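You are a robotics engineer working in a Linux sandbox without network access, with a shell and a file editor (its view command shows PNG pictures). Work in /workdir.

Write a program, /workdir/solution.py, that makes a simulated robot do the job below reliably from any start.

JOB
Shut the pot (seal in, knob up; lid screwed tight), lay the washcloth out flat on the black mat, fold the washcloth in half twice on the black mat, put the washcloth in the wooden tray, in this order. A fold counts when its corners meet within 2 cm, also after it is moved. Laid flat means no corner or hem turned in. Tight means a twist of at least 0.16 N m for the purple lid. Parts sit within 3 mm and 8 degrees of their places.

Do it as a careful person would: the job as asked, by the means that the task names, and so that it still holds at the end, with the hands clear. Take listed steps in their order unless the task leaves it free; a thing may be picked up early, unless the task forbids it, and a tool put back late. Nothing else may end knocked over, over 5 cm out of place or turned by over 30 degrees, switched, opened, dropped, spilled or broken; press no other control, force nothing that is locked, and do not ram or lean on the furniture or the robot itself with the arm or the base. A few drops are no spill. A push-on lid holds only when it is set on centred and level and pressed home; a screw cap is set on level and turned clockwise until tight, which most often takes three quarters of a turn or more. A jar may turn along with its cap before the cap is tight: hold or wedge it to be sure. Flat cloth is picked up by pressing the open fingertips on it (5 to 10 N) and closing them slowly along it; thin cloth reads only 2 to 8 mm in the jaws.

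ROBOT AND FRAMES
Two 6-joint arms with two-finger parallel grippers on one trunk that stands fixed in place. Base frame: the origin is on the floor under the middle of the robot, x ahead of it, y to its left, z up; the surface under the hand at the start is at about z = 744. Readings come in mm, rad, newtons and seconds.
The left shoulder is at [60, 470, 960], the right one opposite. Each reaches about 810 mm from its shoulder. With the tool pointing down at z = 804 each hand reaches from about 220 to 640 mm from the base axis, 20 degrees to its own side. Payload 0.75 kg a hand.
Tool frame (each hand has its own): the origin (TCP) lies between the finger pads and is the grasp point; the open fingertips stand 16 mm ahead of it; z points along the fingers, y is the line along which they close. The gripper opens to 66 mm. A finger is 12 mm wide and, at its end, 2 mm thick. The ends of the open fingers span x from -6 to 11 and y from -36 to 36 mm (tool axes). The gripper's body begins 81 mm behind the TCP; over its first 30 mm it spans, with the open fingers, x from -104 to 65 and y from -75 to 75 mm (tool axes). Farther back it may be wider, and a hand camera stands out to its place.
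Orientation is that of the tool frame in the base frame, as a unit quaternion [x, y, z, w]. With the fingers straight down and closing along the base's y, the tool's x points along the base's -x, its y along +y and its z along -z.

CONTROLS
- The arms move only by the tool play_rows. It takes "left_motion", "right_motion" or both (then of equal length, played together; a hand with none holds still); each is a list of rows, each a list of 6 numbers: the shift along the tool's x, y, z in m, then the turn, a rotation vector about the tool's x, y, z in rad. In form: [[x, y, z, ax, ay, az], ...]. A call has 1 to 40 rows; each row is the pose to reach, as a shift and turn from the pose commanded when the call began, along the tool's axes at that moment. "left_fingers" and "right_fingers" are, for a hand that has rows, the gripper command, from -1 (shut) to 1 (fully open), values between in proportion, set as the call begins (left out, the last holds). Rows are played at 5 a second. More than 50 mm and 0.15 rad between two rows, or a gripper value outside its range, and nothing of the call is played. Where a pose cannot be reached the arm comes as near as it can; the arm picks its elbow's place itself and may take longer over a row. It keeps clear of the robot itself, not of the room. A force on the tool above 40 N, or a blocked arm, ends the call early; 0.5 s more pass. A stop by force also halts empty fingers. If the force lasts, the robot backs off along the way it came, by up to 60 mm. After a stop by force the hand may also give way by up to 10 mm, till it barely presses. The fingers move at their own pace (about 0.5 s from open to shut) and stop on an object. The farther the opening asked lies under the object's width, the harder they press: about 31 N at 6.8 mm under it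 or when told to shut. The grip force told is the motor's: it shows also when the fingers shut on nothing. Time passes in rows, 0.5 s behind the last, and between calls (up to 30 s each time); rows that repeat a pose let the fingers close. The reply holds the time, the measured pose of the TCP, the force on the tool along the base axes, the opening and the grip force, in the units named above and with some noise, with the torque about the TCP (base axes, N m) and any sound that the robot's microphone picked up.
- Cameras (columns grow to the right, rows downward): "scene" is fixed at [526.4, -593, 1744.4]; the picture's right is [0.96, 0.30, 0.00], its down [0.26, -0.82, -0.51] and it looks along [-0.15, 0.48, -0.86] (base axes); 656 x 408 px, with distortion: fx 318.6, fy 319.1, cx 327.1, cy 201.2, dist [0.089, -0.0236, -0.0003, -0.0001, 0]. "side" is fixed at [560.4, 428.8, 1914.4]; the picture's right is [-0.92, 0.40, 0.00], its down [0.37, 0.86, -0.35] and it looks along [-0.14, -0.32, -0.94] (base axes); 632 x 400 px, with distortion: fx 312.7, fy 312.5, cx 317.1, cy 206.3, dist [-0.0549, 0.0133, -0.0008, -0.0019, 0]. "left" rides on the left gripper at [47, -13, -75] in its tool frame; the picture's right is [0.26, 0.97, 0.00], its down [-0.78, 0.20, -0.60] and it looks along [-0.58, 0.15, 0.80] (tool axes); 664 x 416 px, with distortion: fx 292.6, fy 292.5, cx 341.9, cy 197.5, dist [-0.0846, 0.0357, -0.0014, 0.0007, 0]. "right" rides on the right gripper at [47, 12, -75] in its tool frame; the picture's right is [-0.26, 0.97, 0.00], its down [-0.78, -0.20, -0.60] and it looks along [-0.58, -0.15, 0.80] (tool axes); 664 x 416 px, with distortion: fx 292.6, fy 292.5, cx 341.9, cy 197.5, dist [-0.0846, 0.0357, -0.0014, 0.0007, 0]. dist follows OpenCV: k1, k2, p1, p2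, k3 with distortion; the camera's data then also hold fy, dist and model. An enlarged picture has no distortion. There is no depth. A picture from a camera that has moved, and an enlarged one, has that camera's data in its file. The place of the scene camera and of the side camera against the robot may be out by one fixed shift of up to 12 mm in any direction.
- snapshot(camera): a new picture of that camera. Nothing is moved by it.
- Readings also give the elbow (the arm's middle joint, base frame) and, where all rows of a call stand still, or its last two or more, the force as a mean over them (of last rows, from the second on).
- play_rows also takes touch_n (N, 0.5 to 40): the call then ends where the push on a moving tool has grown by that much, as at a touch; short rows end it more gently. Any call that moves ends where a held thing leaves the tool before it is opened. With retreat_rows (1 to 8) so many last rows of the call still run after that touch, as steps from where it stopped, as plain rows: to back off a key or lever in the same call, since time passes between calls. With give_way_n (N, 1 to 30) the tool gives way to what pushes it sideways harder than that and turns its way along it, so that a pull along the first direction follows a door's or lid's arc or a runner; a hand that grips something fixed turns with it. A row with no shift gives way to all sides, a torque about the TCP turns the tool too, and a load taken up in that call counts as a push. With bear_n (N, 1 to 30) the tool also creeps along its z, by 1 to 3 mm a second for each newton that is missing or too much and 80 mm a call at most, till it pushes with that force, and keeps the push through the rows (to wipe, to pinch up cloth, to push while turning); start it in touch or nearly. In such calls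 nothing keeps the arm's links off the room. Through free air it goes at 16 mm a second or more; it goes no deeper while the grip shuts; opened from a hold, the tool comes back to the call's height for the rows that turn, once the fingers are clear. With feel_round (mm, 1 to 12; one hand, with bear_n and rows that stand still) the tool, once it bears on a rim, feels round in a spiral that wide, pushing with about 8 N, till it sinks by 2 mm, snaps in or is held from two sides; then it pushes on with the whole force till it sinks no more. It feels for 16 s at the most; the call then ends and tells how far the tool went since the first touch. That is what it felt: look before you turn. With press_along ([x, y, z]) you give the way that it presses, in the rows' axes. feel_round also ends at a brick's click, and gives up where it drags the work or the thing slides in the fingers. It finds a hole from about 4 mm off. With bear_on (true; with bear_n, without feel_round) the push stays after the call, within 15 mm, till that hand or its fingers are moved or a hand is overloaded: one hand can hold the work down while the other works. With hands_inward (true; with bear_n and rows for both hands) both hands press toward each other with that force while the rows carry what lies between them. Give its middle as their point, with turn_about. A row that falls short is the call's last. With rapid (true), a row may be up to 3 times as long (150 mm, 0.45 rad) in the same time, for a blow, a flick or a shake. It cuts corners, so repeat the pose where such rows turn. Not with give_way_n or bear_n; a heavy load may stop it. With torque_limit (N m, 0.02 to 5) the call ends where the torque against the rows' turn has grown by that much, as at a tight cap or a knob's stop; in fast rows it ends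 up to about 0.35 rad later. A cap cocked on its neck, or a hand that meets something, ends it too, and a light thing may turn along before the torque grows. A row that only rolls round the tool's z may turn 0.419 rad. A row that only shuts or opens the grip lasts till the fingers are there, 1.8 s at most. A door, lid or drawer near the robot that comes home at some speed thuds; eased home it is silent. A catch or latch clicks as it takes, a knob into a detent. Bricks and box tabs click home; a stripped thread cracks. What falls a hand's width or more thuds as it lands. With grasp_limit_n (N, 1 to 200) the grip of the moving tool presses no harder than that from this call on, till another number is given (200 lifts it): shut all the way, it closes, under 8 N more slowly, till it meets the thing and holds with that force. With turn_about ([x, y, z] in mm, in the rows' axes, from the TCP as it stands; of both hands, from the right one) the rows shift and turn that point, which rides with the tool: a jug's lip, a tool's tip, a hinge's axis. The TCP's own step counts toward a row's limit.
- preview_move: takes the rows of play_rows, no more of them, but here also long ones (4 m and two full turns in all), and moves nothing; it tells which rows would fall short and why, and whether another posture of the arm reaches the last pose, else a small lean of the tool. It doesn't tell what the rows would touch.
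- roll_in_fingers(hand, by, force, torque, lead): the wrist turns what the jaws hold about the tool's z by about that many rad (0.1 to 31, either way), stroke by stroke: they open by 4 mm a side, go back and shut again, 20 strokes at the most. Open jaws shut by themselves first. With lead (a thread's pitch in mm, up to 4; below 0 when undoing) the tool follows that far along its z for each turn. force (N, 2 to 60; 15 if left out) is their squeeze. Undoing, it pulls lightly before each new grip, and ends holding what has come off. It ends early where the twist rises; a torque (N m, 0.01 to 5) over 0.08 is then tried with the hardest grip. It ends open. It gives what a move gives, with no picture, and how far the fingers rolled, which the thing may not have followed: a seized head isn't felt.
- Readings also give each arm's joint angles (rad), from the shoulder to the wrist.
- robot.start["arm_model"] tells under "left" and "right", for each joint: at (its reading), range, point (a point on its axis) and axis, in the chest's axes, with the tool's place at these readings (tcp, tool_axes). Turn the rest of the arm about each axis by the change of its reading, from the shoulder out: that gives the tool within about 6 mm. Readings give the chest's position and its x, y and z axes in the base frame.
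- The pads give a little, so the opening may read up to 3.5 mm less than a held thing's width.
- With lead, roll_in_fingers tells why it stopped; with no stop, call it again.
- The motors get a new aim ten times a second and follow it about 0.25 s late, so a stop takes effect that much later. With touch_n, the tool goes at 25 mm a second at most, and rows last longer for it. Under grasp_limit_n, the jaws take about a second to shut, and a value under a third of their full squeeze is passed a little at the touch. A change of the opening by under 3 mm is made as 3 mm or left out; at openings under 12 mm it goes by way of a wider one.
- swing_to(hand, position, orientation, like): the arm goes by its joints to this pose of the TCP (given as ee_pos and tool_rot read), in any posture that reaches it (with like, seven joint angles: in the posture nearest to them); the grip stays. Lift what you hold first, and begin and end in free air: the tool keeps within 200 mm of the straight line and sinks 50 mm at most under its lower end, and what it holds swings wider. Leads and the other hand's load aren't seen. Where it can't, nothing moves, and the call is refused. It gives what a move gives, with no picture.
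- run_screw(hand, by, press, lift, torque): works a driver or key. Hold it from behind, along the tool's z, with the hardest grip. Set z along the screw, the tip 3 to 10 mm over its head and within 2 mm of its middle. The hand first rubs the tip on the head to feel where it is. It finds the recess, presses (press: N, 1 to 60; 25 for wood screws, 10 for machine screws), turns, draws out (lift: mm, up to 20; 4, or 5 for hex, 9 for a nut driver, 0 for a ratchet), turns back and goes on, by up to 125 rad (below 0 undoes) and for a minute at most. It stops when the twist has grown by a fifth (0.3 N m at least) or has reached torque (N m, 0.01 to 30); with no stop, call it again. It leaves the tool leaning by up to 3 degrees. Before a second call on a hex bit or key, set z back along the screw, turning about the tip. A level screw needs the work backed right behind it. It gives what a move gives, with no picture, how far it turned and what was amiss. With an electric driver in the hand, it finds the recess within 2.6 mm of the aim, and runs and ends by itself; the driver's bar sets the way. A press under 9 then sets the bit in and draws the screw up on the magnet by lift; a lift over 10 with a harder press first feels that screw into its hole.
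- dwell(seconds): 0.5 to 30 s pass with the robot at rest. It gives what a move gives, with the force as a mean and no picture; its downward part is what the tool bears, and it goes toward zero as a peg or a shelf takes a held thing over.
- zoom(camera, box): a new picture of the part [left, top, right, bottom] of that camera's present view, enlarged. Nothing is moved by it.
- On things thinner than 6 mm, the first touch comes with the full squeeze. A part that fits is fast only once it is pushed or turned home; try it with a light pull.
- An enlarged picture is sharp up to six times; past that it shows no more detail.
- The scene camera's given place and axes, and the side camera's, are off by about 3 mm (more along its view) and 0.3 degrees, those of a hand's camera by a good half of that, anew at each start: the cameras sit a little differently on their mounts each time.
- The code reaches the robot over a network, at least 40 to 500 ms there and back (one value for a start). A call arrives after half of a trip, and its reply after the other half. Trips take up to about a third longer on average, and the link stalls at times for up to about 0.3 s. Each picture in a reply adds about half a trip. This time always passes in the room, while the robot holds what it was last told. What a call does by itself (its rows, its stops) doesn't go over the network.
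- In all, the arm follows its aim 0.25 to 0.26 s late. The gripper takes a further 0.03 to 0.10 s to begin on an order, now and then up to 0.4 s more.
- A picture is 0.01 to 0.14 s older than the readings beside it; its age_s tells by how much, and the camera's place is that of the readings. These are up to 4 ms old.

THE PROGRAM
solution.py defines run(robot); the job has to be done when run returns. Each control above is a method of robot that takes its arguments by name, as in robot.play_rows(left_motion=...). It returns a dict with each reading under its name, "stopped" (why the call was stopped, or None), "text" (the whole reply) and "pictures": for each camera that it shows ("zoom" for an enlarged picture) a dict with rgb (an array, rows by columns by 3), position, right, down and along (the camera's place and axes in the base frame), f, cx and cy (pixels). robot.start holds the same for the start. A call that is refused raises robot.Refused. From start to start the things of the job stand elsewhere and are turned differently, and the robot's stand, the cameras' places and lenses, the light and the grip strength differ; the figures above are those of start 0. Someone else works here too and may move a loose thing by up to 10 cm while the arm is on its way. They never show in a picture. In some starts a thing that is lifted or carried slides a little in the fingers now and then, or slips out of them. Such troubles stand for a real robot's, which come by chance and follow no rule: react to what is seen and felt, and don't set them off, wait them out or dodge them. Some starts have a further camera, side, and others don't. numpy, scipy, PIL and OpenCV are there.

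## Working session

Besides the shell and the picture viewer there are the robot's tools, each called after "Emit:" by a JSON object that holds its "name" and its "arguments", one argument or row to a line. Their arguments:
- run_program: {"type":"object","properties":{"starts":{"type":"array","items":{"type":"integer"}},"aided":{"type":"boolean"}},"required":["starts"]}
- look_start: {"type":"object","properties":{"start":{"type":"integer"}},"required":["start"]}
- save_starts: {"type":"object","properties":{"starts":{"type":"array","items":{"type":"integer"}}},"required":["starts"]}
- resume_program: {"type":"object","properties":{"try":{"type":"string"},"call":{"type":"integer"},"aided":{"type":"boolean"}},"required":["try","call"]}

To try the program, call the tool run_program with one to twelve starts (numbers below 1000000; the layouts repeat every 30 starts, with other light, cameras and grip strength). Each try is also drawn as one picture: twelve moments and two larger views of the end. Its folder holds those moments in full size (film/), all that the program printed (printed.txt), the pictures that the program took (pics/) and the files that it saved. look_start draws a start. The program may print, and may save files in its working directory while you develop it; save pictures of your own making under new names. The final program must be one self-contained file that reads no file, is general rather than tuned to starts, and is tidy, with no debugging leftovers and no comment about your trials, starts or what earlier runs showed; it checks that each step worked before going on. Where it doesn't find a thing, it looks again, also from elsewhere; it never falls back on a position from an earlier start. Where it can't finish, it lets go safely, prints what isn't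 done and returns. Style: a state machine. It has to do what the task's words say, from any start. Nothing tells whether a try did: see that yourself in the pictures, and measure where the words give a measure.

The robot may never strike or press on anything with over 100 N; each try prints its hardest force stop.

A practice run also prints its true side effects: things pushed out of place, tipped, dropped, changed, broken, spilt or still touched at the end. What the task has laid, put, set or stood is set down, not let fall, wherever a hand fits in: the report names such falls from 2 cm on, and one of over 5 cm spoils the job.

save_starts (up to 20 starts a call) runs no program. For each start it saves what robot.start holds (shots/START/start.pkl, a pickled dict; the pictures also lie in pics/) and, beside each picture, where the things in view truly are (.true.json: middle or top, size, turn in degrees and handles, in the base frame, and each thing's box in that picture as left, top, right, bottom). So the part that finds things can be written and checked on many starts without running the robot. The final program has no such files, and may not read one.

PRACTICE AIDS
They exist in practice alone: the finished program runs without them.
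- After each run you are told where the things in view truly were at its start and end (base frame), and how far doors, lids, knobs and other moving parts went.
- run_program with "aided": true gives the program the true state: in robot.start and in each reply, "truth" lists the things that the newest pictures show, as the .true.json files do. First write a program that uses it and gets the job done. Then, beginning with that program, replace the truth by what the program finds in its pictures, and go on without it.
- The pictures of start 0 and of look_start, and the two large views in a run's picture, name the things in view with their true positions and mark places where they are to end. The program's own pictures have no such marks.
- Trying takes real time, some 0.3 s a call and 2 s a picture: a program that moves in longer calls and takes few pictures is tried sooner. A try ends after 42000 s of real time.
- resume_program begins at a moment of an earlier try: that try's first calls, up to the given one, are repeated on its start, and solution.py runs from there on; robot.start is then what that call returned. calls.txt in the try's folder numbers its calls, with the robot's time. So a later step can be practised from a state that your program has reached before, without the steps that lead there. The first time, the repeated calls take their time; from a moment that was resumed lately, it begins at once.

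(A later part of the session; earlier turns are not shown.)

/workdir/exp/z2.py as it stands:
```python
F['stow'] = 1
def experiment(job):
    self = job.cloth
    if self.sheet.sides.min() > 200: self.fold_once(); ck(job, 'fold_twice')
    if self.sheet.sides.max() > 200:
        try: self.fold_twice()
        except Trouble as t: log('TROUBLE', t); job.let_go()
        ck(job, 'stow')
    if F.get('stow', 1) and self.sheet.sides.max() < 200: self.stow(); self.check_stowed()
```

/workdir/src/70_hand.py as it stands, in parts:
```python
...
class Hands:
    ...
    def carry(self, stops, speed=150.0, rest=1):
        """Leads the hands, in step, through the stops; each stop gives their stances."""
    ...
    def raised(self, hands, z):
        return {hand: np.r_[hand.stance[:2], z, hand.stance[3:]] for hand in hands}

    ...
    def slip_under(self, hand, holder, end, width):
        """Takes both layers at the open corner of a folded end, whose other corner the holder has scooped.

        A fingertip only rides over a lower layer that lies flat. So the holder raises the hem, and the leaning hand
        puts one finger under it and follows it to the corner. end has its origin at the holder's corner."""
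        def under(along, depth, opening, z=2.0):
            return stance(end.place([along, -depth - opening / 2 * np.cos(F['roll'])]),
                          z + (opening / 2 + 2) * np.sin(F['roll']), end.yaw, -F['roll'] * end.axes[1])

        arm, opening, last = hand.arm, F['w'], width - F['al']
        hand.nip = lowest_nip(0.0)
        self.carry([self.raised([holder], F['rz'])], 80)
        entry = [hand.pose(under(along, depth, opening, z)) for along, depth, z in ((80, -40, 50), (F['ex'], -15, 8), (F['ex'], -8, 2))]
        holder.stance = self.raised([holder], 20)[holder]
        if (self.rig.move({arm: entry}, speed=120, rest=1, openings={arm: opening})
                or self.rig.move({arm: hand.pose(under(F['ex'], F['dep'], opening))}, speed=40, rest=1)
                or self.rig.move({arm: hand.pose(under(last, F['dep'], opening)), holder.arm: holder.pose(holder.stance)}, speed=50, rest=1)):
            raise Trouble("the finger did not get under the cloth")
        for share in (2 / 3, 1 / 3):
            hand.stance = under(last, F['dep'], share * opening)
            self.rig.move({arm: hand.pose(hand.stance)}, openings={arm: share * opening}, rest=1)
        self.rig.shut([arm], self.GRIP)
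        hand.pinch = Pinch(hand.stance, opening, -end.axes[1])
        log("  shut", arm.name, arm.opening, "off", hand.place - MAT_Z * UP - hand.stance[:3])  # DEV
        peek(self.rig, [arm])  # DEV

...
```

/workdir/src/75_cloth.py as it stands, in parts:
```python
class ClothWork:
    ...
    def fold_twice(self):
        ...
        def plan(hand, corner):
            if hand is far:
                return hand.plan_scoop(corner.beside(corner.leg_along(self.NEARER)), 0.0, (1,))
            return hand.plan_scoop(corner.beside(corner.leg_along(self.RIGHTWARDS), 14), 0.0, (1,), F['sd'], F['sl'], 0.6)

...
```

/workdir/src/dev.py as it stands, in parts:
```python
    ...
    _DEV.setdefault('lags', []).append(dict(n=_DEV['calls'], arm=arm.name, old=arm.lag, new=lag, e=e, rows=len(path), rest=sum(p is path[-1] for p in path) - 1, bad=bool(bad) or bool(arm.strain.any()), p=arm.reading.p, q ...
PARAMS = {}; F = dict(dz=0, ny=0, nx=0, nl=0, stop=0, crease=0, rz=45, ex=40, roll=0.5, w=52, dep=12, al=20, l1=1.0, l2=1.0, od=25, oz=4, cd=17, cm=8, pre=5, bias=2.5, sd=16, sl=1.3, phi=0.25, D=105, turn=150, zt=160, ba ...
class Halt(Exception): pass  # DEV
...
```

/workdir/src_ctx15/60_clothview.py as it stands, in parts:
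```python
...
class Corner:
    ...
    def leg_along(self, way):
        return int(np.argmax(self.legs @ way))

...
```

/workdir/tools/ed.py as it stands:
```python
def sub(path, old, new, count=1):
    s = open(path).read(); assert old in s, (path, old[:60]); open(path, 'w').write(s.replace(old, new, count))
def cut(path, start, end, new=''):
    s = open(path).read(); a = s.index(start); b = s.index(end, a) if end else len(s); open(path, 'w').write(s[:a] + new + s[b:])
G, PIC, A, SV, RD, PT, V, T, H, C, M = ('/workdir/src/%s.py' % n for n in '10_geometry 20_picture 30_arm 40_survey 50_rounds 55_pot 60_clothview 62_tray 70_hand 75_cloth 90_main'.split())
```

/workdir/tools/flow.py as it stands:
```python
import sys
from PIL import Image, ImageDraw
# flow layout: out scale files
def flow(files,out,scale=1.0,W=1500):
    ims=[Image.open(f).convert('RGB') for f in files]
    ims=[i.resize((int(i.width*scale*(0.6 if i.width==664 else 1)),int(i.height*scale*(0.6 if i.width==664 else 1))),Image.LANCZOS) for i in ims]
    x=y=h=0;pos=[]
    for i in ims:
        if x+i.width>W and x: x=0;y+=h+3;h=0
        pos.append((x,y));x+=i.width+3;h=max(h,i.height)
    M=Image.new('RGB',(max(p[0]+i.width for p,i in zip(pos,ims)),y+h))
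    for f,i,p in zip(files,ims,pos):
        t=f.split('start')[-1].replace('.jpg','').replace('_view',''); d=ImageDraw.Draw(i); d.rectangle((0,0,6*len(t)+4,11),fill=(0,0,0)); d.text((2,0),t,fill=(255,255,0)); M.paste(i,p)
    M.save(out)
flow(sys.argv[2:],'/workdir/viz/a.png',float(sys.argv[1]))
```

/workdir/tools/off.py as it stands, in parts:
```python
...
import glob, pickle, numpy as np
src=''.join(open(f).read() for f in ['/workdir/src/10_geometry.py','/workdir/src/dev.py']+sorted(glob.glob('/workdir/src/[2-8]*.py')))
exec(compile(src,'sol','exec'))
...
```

Emit:
{"name": "resume_program", "arguments": {
  "try": "099_start6",
  "call": 103,
  "aided": true
}}

```text
start 6: the program ran to its end; ended at 182 s after 8 calls; force stops 0; side effects: none; picture: runs/153_start6/film.png
truly, at the start (base frame, mm): body butter pot middle [339.0, 287.0, 766.0], turned 37.0 degrees; white seal middle [325.0, 370.0, 746.0], turned 32.0 degrees; purple lid middle [331.0, 462.0, 750.0], turned 60.0 degrees; washcloth middle [572.0, 396.0, 761.0], its own corners [[605.0, 395.0, 743.0], [622.0, 312.0, 747.0], [533.0, 378.0, 741.0], [511.0, 536.0, 752.0]], 26% lying open; black mat top [490.0, 0.0, 744.0], turned -90.0 degrees; cloth tray top [465.0, -400.0, 746.0], turned -85.0 degrees
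truly, at the end (base frame, mm): body butter pot middle [339.0, 287.0, 766.0], turned 37.0 degrees; white seal middle [325.0, 370.0, 746.0], turned 32.0 degrees; purple lid middle [331.0, 462.0, 750.0], turned 60.0 degrees; washcloth middle [396.0, 38.0, 749.0], its own corners [[475.0, -93.0, 746.0], [473.0, -93.0, 745.0], [437.0, 194.0, 745.0], [430.0, 172.0, 758.0]], 46% lying open; black mat top [490.0, 0.0, 744.0], turned -90.0 degrees; cloth tray top [465.0, -400.0, 746.0], turned -85.0 degrees; wooden tray middle [465.0, -400.0, 754.0], turned -85.0 degrees
```

Emit:
{"name": "resume_program", "arguments": {
  "try": "099_start6",
  "call": 103,
  "aided": true
}}

```text
start 6: the program ran to its end; ended at 206 s after 28 calls; force stops 0; side effects: washcloth is still touched; picture: runs/154_start6/film.png
truly, at the start (base frame, mm): body butter pot middle [339.0, 287.0, 766.0], turned 37.0 degrees; white seal middle [325.0, 370.0, 746.0], turned 32.0 degrees; purple lid middle [331.0, 462.0, 750.0], turned 60.0 degrees; washcloth middle [572.0, 396.0, 761.0], its own corners [[605.0, 395.0, 743.0], [622.0, 312.0, 747.0], [533.0, 378.0, 741.0], [511.0, 536.0, 752.0]], 26% lying open; black mat top [490.0, 0.0, 744.0], turned -90.0 degrees; cloth tray top [465.0, -400.0, 746.0], turned -85.0 degrees
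truly, at the end (base frame, mm): body butter pot middle [328.0, 287.0, 766.0], turned 32.0 degrees; white seal middle [325.0, 370.0, 746.0], turned 32.0 degrees; purple lid middle [331.0, 462.0, 750.0], turned 60.0 degrees; washcloth middle [394.0, -23.0, 775.0], its own corners [[438.0, 90.0, 748.0], [423.0, 97.0, 749.0], [466.0, -17.0, 856.0], [465.0, -16.0, 862.0]], 29% lying open; black mat top [490.0, 0.0, 744.0], turned -90.0 degrees; cloth tray top [465.0, -400.0, 746.0], turned -85.0 degrees; wooden tray middle [465.0, -400.0, 754.0], turned -85.0 degrees
```

```bash
cd /workdir && G='REL [htc]\|VAR\|TAIL\|TROU\|stopped\|Error\|told' ./sh 0.6 'hang|own' 151 152 153 154
```

```text
== runs/151_start6/
[103 166s] VAR 0 {'dz': -14}
[124 204s]    stopped: stopped in row 3 (left hand): the force on the tool passed its limit at 54 N (the readings are from after the stop); the commanded pose is now the measured one
[124 204s] TROUBLE the finger did not get under the cloth
== runs/152_start6/
[103 166s] VAR 1 {'dz': -8, 'ny': -1.3, 'nx': 0.4}
[116 189s]    stopped: stopped in row 3 (left hand): the force on the tool passed its limit at 52 N (the readings are from after the stop); the commanded pose is now the measured one
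[116 189s] TROUBLE the finger did not get under the cloth
== runs/153_start6/
[103 166s] VAR 2 {'dz': -14, 'crease': 1, 'ip': 8}
[106 173s]    told: {'right hand out of reach, approached as far as the arm can': "row 3 (row 3: the arm would meet the robot's body; short by 5.0 mm and 0.017 rad)"}
[108 177s] REL creased BR [479,-102,2] TR-BR [-2,0,-1] BL [434,163,14] TL-BL [7,22,-13]
[110 180s] TROUBLE from close by the cloth does not look as it did
== runs/154_start6/
[103 166s] VAR 3 {'dz': -14, 'taut': 8}
[123 198s] REL hang BR [428,156,24] TR-BR [-10,-4,-7] BL [426,159,317] TL-BL [1,-1,-6]
[127 205s] REL tail BR [442,81,4] TR-BR [-15,7,1] BL [469,-25,118] TL-BL [1,-1,-6]
```

View /workdir/viz/a.png

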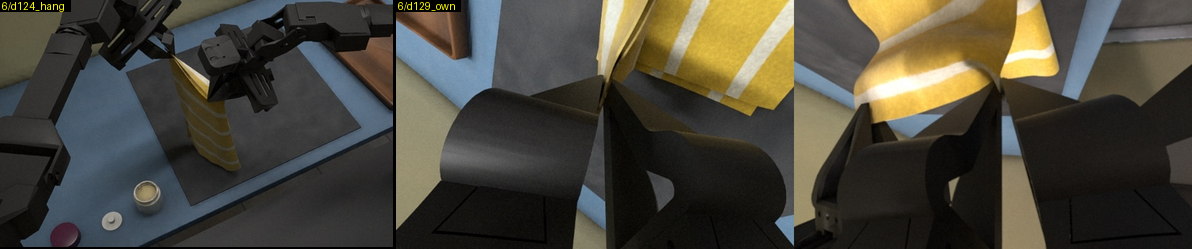

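```bash
cd /workdir && sed -i 's/roll=0.7, w=48/roll=0.5, w=52/' src/dev.py && echo "['155', dict(dz=-8, ny=-1.3, nx=0.4), dict(dz=-10, nl=0.55, D=60), dict(dz=-14, D=30, turn=150)]" > queue.txt && ./mk 'peek=1,queue=1,stop=1' exp/z2.py
```

```text
(no output)
```

Emit:
{"name": "resume_program", "arguments": {
  "try": "099_start6",
  "call": 103,
  "aided": true
}}

```text
start 6: the program ran to its end; ended at 208 s after 24 calls; force stops 1, the hardest at 40 N; side effects: none; picture: runs/155_start6/film.png
truly, at the start (base frame, mm): body butter pot middle [339.0, 287.0, 766.0], turned 37.0 degrees; white seal middle [325.0, 370.0, 746.0], turned 32.0 degrees; purple lid middle [331.0, 462.0, 750.0], turned 60.0 degrees; washcloth middle [572.0, 396.0, 761.0], its own corners [[605.0, 395.0, 743.0], [622.0, 312.0, 747.0], [533.0, 378.0, 741.0], [511.0, 536.0, 752.0]], 26% lying open; black mat top [490.0, 0.0, 744.0], turned -90.0 degrees; cloth tray top [465.0, -400.0, 746.0], turned -85.0 degrees
truly, at the end (base frame, mm): body butter pot middle [339.0, 287.0, 766.0], turned 37.0 degrees; white seal middle [325.0, 370.0, 746.0], turned 32.0 degrees; purple lid middle [331.0, 462.0, 750.0], turned 60.0 degrees; washcloth middle [401.0, 55.0, 746.0], its own corners [[476.0, -91.0, 746.0], [473.0, -92.0, 745.0], [461.0, 203.0, 745.0], [455.0, 200.0, 758.0]], 51% lying open; black mat top [490.0, 0.0, 744.0], turned -90.0 degrees; cloth tray top [465.0, -400.0, 746.0], turned -85.0 degrees
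```

Emit:
{"name": "resume_program", "arguments": {
  "try": "099_start6",
  "call": 103,
  "aided": true
}}

```text
start 6: the program ran to its end; ended at 191 s after 13 calls; force stops 0; side effects: none; picture: runs/156_start6/film.png
truly, at the start (base frame, mm): body butter pot middle [339.0, 287.0, 766.0], turned 37.0 degrees; white seal middle [325.0, 370.0, 746.0], turned 32.0 degrees; purple lid middle [331.0, 462.0, 750.0], turned 60.0 degrees; washcloth middle [572.0, 396.0, 761.0], its own corners [[605.0, 395.0, 743.0], [622.0, 312.0, 747.0], [533.0, 378.0, 741.0], [511.0, 536.0, 752.0]], 26% lying open; black mat top [490.0, 0.0, 744.0], turned -90.0 degrees; cloth tray top [465.0, -400.0, 746.0], turned -85.0 degrees
truly, at the end (base frame, mm): body butter pot middle [339.0, 287.0, 766.0], turned 37.0 degrees; white seal middle [325.0, 370.0, 746.0], turned 32.0 degrees; purple lid middle [331.0, 462.0, 750.0], turned 60.0 degrees; washcloth middle [404.0, 55.0, 746.0], its own corners [[477.0, -92.0, 746.0], [473.0, -93.0, 745.0], [467.0, 201.0, 745.0], [461.0, 199.0, 759.0]], 50% lying open; black mat top [490.0, 0.0, 744.0], turned -90.0 degrees; cloth tray top [465.0, -400.0, 746.0], turned -85.0 degrees
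```

```bash
cd /workdir && G='REL [htcp]\|VAR\|TAIL\|TROU\|stopped\|Error\|told' ./sh 0.6 'hang|own' 155 156
```

```text
== runs/155_start6/
[103 166s] VAR 0 {'dz': -8, 'ny': -1.3, 'nx': 0.4}
[124 204s]    stopped: stopped in row 4 (left hand): the force on the tool passed its limit at 40 N (the readings are from after the stop); the commanded pose is now the measured one
[124 204s] TROUBLE the finger did not get under the cloth
== runs/156_start6/
[103 166s] VAR 1 {'dz': -10, 'nl': 0.55, 'D': 60}
[113 188s]    stopped: stopped in row 5 (right hand): the held thing left the tool; the commanded pose is now the measured one
[113 188s] TROUBLE the cloth slipped or the hand was stoppedTraceback (most recent call last):
  File "/workdir/tools/flow.py", line 15, in <module>
    flow(sys.argv[2:],'/workdir/viz/a.png',float(sys.argv[1]))
    ~~~~^^^^^^^^^^^^^^^^^^^^^^^^^^^^^^^^^^^^^^^^^^^^^^^^^^^^^^
  File "/workdir/tools/flow.py", line 11, in flow
    M=Image.new('RGB',(max(p[0]+i.width for p,i in zip(pos,ims)),y+h))
                       ~~~^^^^^^^^^^^^^^^^^^^^^^^^^^^^^^^^^^^^^^
ValueError: max() iterable argument is empty
```

View /workdir/viz/a.png

```text
The path /workdir/viz/a.png does not exist. Please provide a valid path.
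```

```bash
cd /workdir && X='cloth \[\[' W=210 ./lg 155 156 152 | grep -v REL; tail -12 runs/155*/calls.txt | cut -c1-200; rm -f viz/a.png; python3 tools/flow.py 0.8 runs/15[56]*/d*peek.jpg; ls runs/155*/film runs/155*/
```

```text
== runs/155_start6/
[103 166s] resumed (np.float64(0.30000000000001137), '/workdir/runs/099_start6/ck_103_fold_twice.pkl')
[103 166s] VAR 0 {'dz': -8, 'ny': -1.3, 'nx': 0.4}
[106 170s]   close look left [476.1 194.9] [ 2.4 -1.7] err [7.3 1.5]
[108 174s]   close look right [337.  192.4] [-2.   7.1] err [-136.2    7.7]
[110 179s]   landed right [340.  185.6   1.5] off [0.1 5.3 2. ] yaw 85.46 lean [ 8.6 45.3] roll 7.37 [ -6.6 -10.2   9.5]
[111 185s]   shut right 0.0 moved [2.6 5.5 2.7] roll 7.53 [-1.   0.7  8.6]
[116 190s]   close look right [335.  199.5] [-0.1  1.1] err [-136.2    8.8]
[118 195s]   landed right [340.  186.7   1.5] off [2.  3.7 1.7] yaw 85.46 lean [ 8.6 45.3] roll 8.05 [-4.  -6.3 12.3]
[119 197s]   shut right 4.2 moved [5.7 2.8 2.5] roll 8.24 [-4.2 -7.3 11.2]
[121 199s]   carried right 2.2 [347.7 187.6  37.9] off [ 2.  -1.9 -7.1] yaw 85.46 tilt 51.01
[124 204s]    stopped: stopped in row 4 (left hand): the force on the tool passed its limit at 40 N (the readings are from after the stop); the commanded pose is now the measured one
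[124 204s] TROUBLE the finger did not get under the cloth
[127 208s] real seconds 133.62
== runs/156_start6/
[103 166s] resumed (np.float64(0.30000000000001137), '/workdir/runs/099_start6/ck_103_fold_twice.pkl')
[103 166s] VAR 1 {'dz': -10, 'nl': 0.55, 'D': 60}
[106 170s]   close look left [476.1 194.9] [ 2.5 -1.7] err [7.4 1.5]
[108 174s]   close look right [337.  192.4] [-2.   6.8] err [-136.2    7.5]
[110 179s]   landed right [340.  185.3   1.5] off [-0.4  5.4  1.9] yaw 85.46 lean [ 8.6 45.3] roll 7.5 [-5.3 -8.8  9.2]
[111 185s]   shut right 2.6 moved [2.8 5.4 2.8] roll 7.75 [-4.1 -6.2  9.4]
[113 188s]    stopped: stopped in row 5 (right hand): the held thing left the tool; the commanded pose is now the measured one
[113 188s]   carried right 0.0 [343.6 190.4  40.3] off [ 0.7 -0.3 -4.7] yaw 85.46 tilt 50.83
[113 188s] TROUBLE the cloth slipped or the hand was stopped
[116 191s] real seconds 48.3
== runs/152_start6/
[103 166s] resumed (np.float64(0.30000000000001137), '/workdir/runs/099_start6/ck_103_fold_twice.pkl')
[103 166s] VAR 1 {'dz': -8, 'ny': -1.3, 'nx': 0.4}
[106 170s]   close look left [476.1 194.9] [ 2.5 -1.7] err [7.4 1.5]
[108 174s]   close look right [337.  192.4] [-1.9  6.9] err [-136.     7.6]
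[110 179s]   landed right [340.2 185.4   1.5] off [0.6 4.2 1.8] yaw 85.46 lean [ 8.6 45.3] roll 7.72 [ -7.4 -10.8  11.4]
[111 181s]   shut right 3.1 moved [3.9 4.3 2.4] roll 7.75 [-2.7 -3.3  9.4]
[113 183s]   carried right 2.2 [344.8 189.1  38.4] off [ 0.7 -0.6 -6.6] yaw 85.46 tilt 50.79
[116 189s]    stopped: stopped in row 3 (left hand): the force on the tool passed its limit at 52 N (the readings are from after the stop); the commanded pose is now the measured one
[116 189s] TROUBLE the finger did not get under the cloth
[119 193s] real seconds 84.53
116 190.4 s zoom
117 192.2 s play_rows
118 195.3 s play_rows
119 196.8 s play_rows
120 196.9 s zoom
121 198.7 s play_rows
122 201.2 s play_rows
123 202.6 s play_rows
124 204.1 s play_rows
125 205.4 s play_rows
126 206.8 s play_rows
127 208.0 s dwell
runs/155_start6/:
calls.txt
ck.idx
ck_127_stow.pkl
d106_view.jpg
d108_view.jpg
d112_peek.jpg
d116_view.jpg
d120_peek.jpg
film
film.png
lags.pkl
log.txt
pics
pics.pkl
printed.txt
solution.py

runs/155_start6/film:
00_165s.png
01_165s.png
02_174s.png
03_174s.png
04_185s.png
05_185s.png
06_195s.png
07_195s.png
08_207s.png
09_207s.png
10_208s.png
11_208s.png
```

View /workdir/runs/155_start6/film.png

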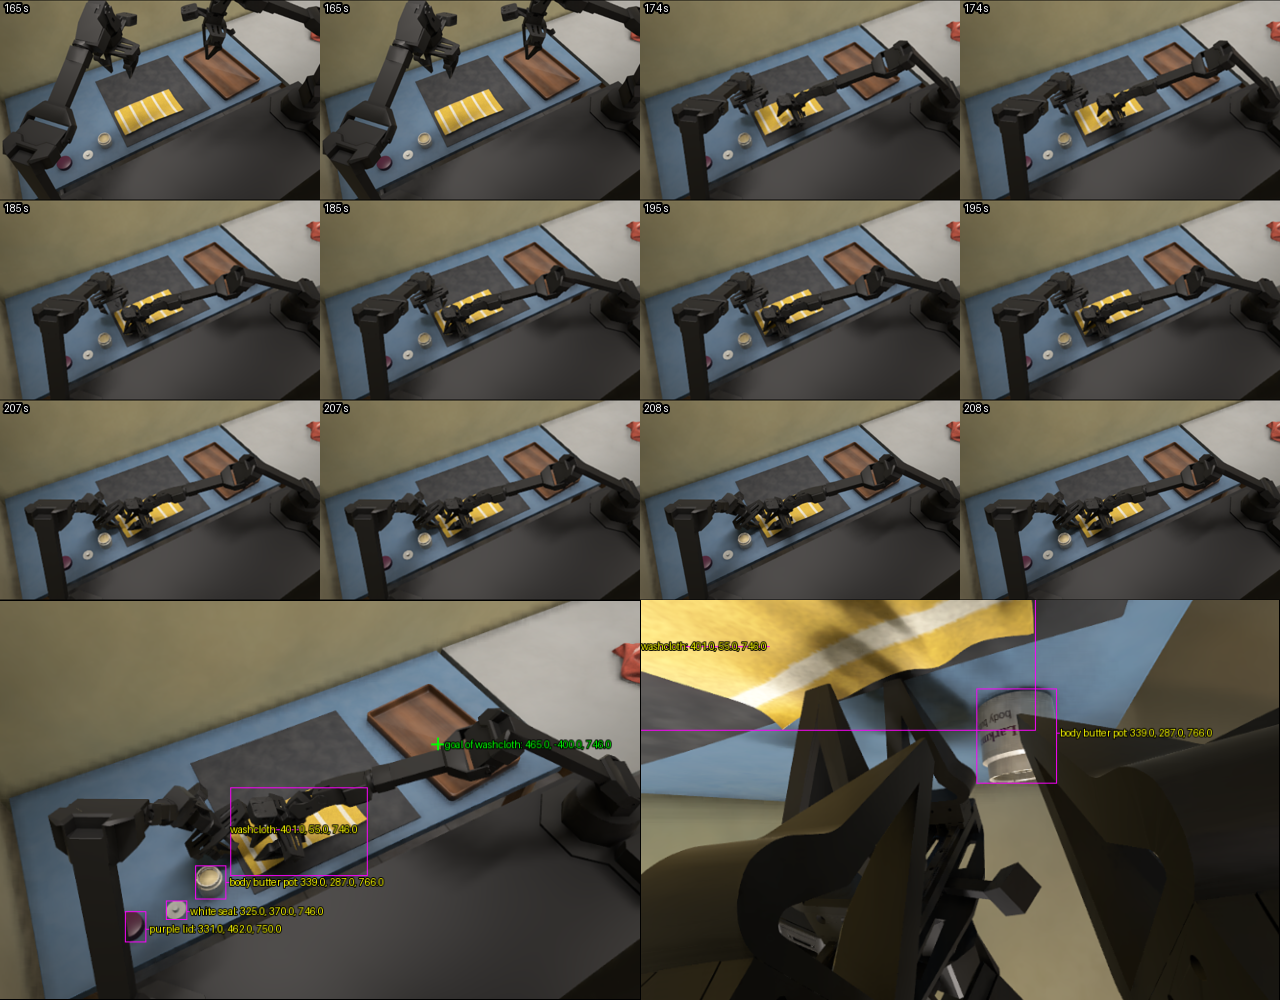

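```bash
cd /workdir && cat > /tmp/e.py <<'EOF'
from ed import *
sub(H, '''        self.carry([self.raised([holder], F['rz'])], 80)
''', '''        aside = np.r_[0, 0, 0, 0, F['hl'] * end.axes[0]]
        self.carry([{holder: self.raised([holder], F['rz'])[holder] + aside}], 80)
''')
sub(H, "((80, -40, 50), (F['ex'], -15, 8)", "((F['ex'] + 40, -30, 50), (F['ex'], -15, 8)")
sub(C, "corner.leg_along(self.RIGHTWARDS), 14)", "corner.leg_along(self.RIGHTWARDS), F['sa'])")
sub('/workdir/src/dev.py', "rz=45, ex=40, roll=0.5,", "sa=18, hl=0.3, rz=62, ex=55, roll=0.55,")
EOF
PYTHONPATH=tools python3 /tmp/e.py; echo "['157', dict(dz=-8, ny=-1.3, nx=0.4), dict(dz=-10, nl=0.55, D=60), dict(dz=-14, D=30, turn=150)]" > queue.txt && ./mk 'peek=1,queue=1,stop=1' exp/z2.py
```

```text
(no output)
```

Emit:
{"name": "resume_program", "arguments": {
  "try": "099_start6",
  "call": 103,
  "aided": true
}}

```text
start 6: the program ran to its end; ended at 208 s after 28 calls; force stops 0; side effects: washcloth is still touched; picture: runs/157_start6/film.png
truly, at the start (base frame, mm): body butter pot middle [339.0, 287.0, 766.0], turned 37.0 degrees; white seal middle [325.0, 370.0, 746.0], turned 32.0 degrees; purple lid middle [331.0, 462.0, 750.0], turned 60.0 degrees; washcloth middle [572.0, 396.0, 761.0], its own corners [[605.0, 395.0, 743.0], [622.0, 312.0, 747.0], [533.0, 378.0, 741.0], [511.0, 536.0, 752.0]], 26% lying open; black mat top [490.0, 0.0, 744.0], turned -90.0 degrees; cloth tray top [465.0, -400.0, 746.0], turned -85.0 degrees
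truly, at the end (base frame, mm): body butter pot middle [339.0, 287.0, 766.0], turned 37.0 degrees; white seal middle [325.0, 370.0, 746.0], turned 32.0 degrees; purple lid middle [331.0, 462.0, 750.0], turned 60.0 degrees; washcloth middle [389.0, -34.0, 778.0], its own corners [[438.0, 70.0, 748.0], [425.0, 77.0, 749.0], [458.0, -15.0, 863.0], [458.0, -15.0, 868.0]], 28% lying open; black mat top [490.0, 0.0, 744.0], turned -90.0 degrees; cloth tray top [465.0, -400.0, 746.0], turned -85.0 degrees; wooden tray middle [465.0, -400.0, 754.0], turned -85.0 degrees
```

Emit:
{"name": "resume_program", "arguments": {
  "try": "099_start6",
  "call": 103,
  "aided": true
}}

```text
start 6: the program ran to its end; ended at 211 s after 28 calls; force stops 0; side effects: washcloth is still touched; picture: runs/158_start6/film.png
truly, at the start (base frame, mm): body butter pot middle [339.0, 287.0, 766.0], turned 37.0 degrees; white seal middle [325.0, 370.0, 746.0], turned 32.0 degrees; purple lid middle [331.0, 462.0, 750.0], turned 60.0 degrees; washcloth middle [572.0, 396.0, 761.0], its own corners [[605.0, 395.0, 743.0], [622.0, 312.0, 747.0], [533.0, 378.0, 741.0], [511.0, 536.0, 752.0]], 26% lying open; black mat top [490.0, 0.0, 744.0], turned -90.0 degrees; cloth tray top [465.0, -400.0, 746.0], turned -85.0 degrees
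truly, at the end (base frame, mm): body butter pot middle [339.0, 287.0, 766.0], turned 37.0 degrees; white seal middle [325.0, 370.0, 746.0], turned 32.0 degrees; purple lid middle [331.0, 462.0, 750.0], turned 60.0 degrees; washcloth middle [425.0, -29.0, 773.0], its own corners [[455.0, 76.0, 747.0], [445.0, 86.0, 749.0], [498.0, -9.0, 825.0], [494.0, -11.0, 856.0]], 28% lying open; black mat top [490.0, 0.0, 744.0], turned -90.0 degrees; cloth tray top [465.0, -400.0, 746.0], turned -85.0 degrees; wooden tray middle [465.0, -400.0, 754.0], turned -85.0 degrees
```

```bash
cd /workdir && G='REL [htcp]\|VAR\|TAIL\|TROU\|stopped\|Error\|told\|shut' ./sh 0.6 'hang|own' 157 158
```

```text
== runs/157_start6/
[103 166s] VAR 0 {'dz': -8, 'ny': -1.3, 'nx': 0.4}
[111 181s]   shut right 2.2 moved [4.2 4.  2.1] roll 7.75 [-3.8 -5.7 10.1]
[119 193s]   shut left 2.4 off [-0.9 -1.7 -0. ]
[121 193s] REL pinched BR [476,-95,2] TR-BR [-2,1,-1] BL [461,186,29] TL-BL [2,-1,-5]
[123 199s] REL hang BR [414,145,31] TR-BR [-6,-1,-6] BL [412,156,322] TL-BL [1,1,-5]
[127 206s] REL tail BR [442,61,4] TR-BR [-13,7,1] BL [462,-24,124] TL-BL [0,0,-5]
[131 206s] TAIL 98 off plan [-7.9 28.8] -12.46 far [443.1  64.1]
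== runs/158_start6/
[103 166s] VAR 1 {'dz': -10, 'nl': 0.55, 'D': 60}
[111 185s]   shut right 1.3 moved [-0.3  7.2  2.8] roll 7.7 [-2.3 -1.3  9. ]
[119 197s]   shut left 3.5 off [-1.2 -1.9 -0.1]
[121 197s] REL pinched BR [474,-101,2] TR-BR [-2,-1,-1] BL [500,177,23] TL-BL [4,4,-22]
[123 202s] REL hang BR [446,87,29] TR-BR [-7,15,-6] BL [464,118,311] TL-BL [5,5,-30]
[127 209s] REL tail BR [459,67,3] TR-BR [-10,10,2] BL [498,-20,112] TL-BL [4,2,-31]
[131 209s] TAIL 40 off plan [10.9 10. ] -9.78 far [465.6  57.5]
```

View /workdir/viz/a.png

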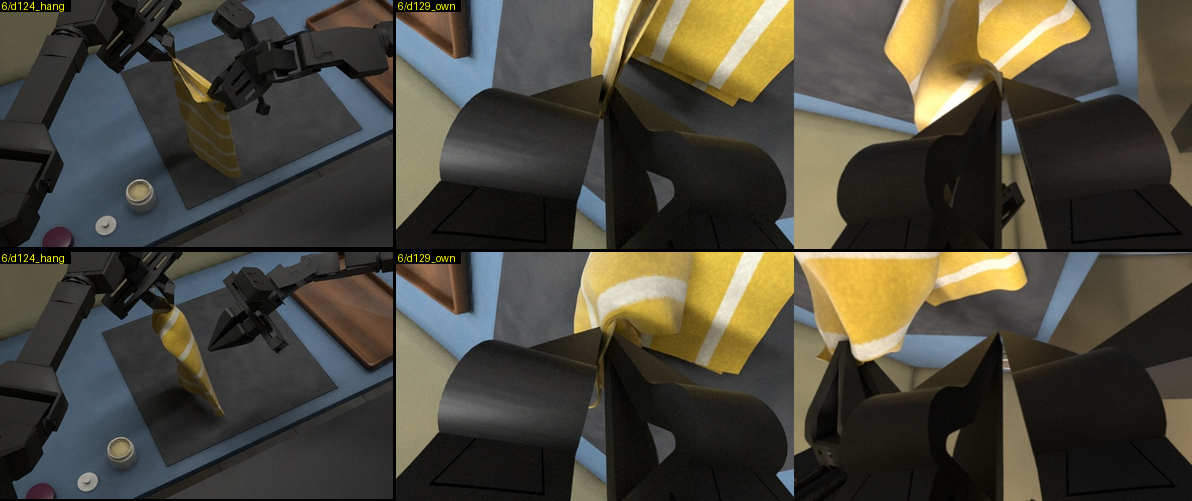

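```bash
cd /workdir && G='carried right\|shut\|landed' W=150 ./lg 158; grep -h "  shut " runs/1[0-5]*/log.txt | awk '{print $5}' | sort -n | uniq -c | head -20 | tr '\n' ';'; echo; grep -h "  carried " runs/1[0-5]*/log.txt | awk '{print $5}' | sort -n | uniq -c | head -20 | tr '\n' ';'
```

```text
== runs/158_start6/
[110 179s]   landed right [339.8 181.1   1.5] off [1.1 5.1 2.7] yaw 85.46 lean [ 8.3 42.4] roll 7.62 [ -6.5 -12.7  10.9]
[111 185s]   shut right 1.3 moved [-0.3  7.2  2.8] roll 7.7 [-2.3 -1.3  9. ]
[113 187s]   carried right 1.1 [340.3 188.9  58.6] off [ 0.8  0.7 -3.4] yaw 85.46 tilt 48.9
[119 197s]   shut left 3.5 off [-1.2 -1.9 -0.1]
[122 202s]   carried right 1.1 [303.   83.3 293.2] off [ 0.1  0.6 -1.8] yaw 102.09 tilt 59.46
[125 207s]   carried right 1.1 [ 352.5 -118.9  152.5] off [-2.3  1.9  2.5] yaw 102.09 tilt 52.92
[126 209s]   carried right 1.1 [339.6 -59.8 102.9] off [ 0.9 -1.9 -0.3] yaw 102.09 tilt 42.67
      4 ;     23 0.0;      1 0.5;      1 1.0;      3 1.1;      3 1.2;      3 1.3;     14 1.4;      2 1.5;      6 1.6;      4 1.7;     26 1.8;      9 1.9;      9 2.0;      3 2.1;     18 2.2;      6 2.4;      6 2.5;     11 2.6;      3 2.7;
      5 0.0;      1 0.2;      1 0.5;      9 0.7;      2 0.8;      3 0.9;      2 1.0;     24 1.1;     12 1.2;     10 1.3;     45 1.4;     27 1.5;     18 1.6;     15 1.7;     97 1.8;     32 1.9;     41 2.0;     11 2.1;     63 2.2;     18 2.3;
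```

```bash
cd /workdir; rm -f viz/a.png; python3 tools/flow.py 1.5 runs/154*/d131_view.jpg runs/157*/d131_view.jpg runs/149*/d136_view.jpg runs/150*/d129_view.jpg
```

```text
(no output)
```

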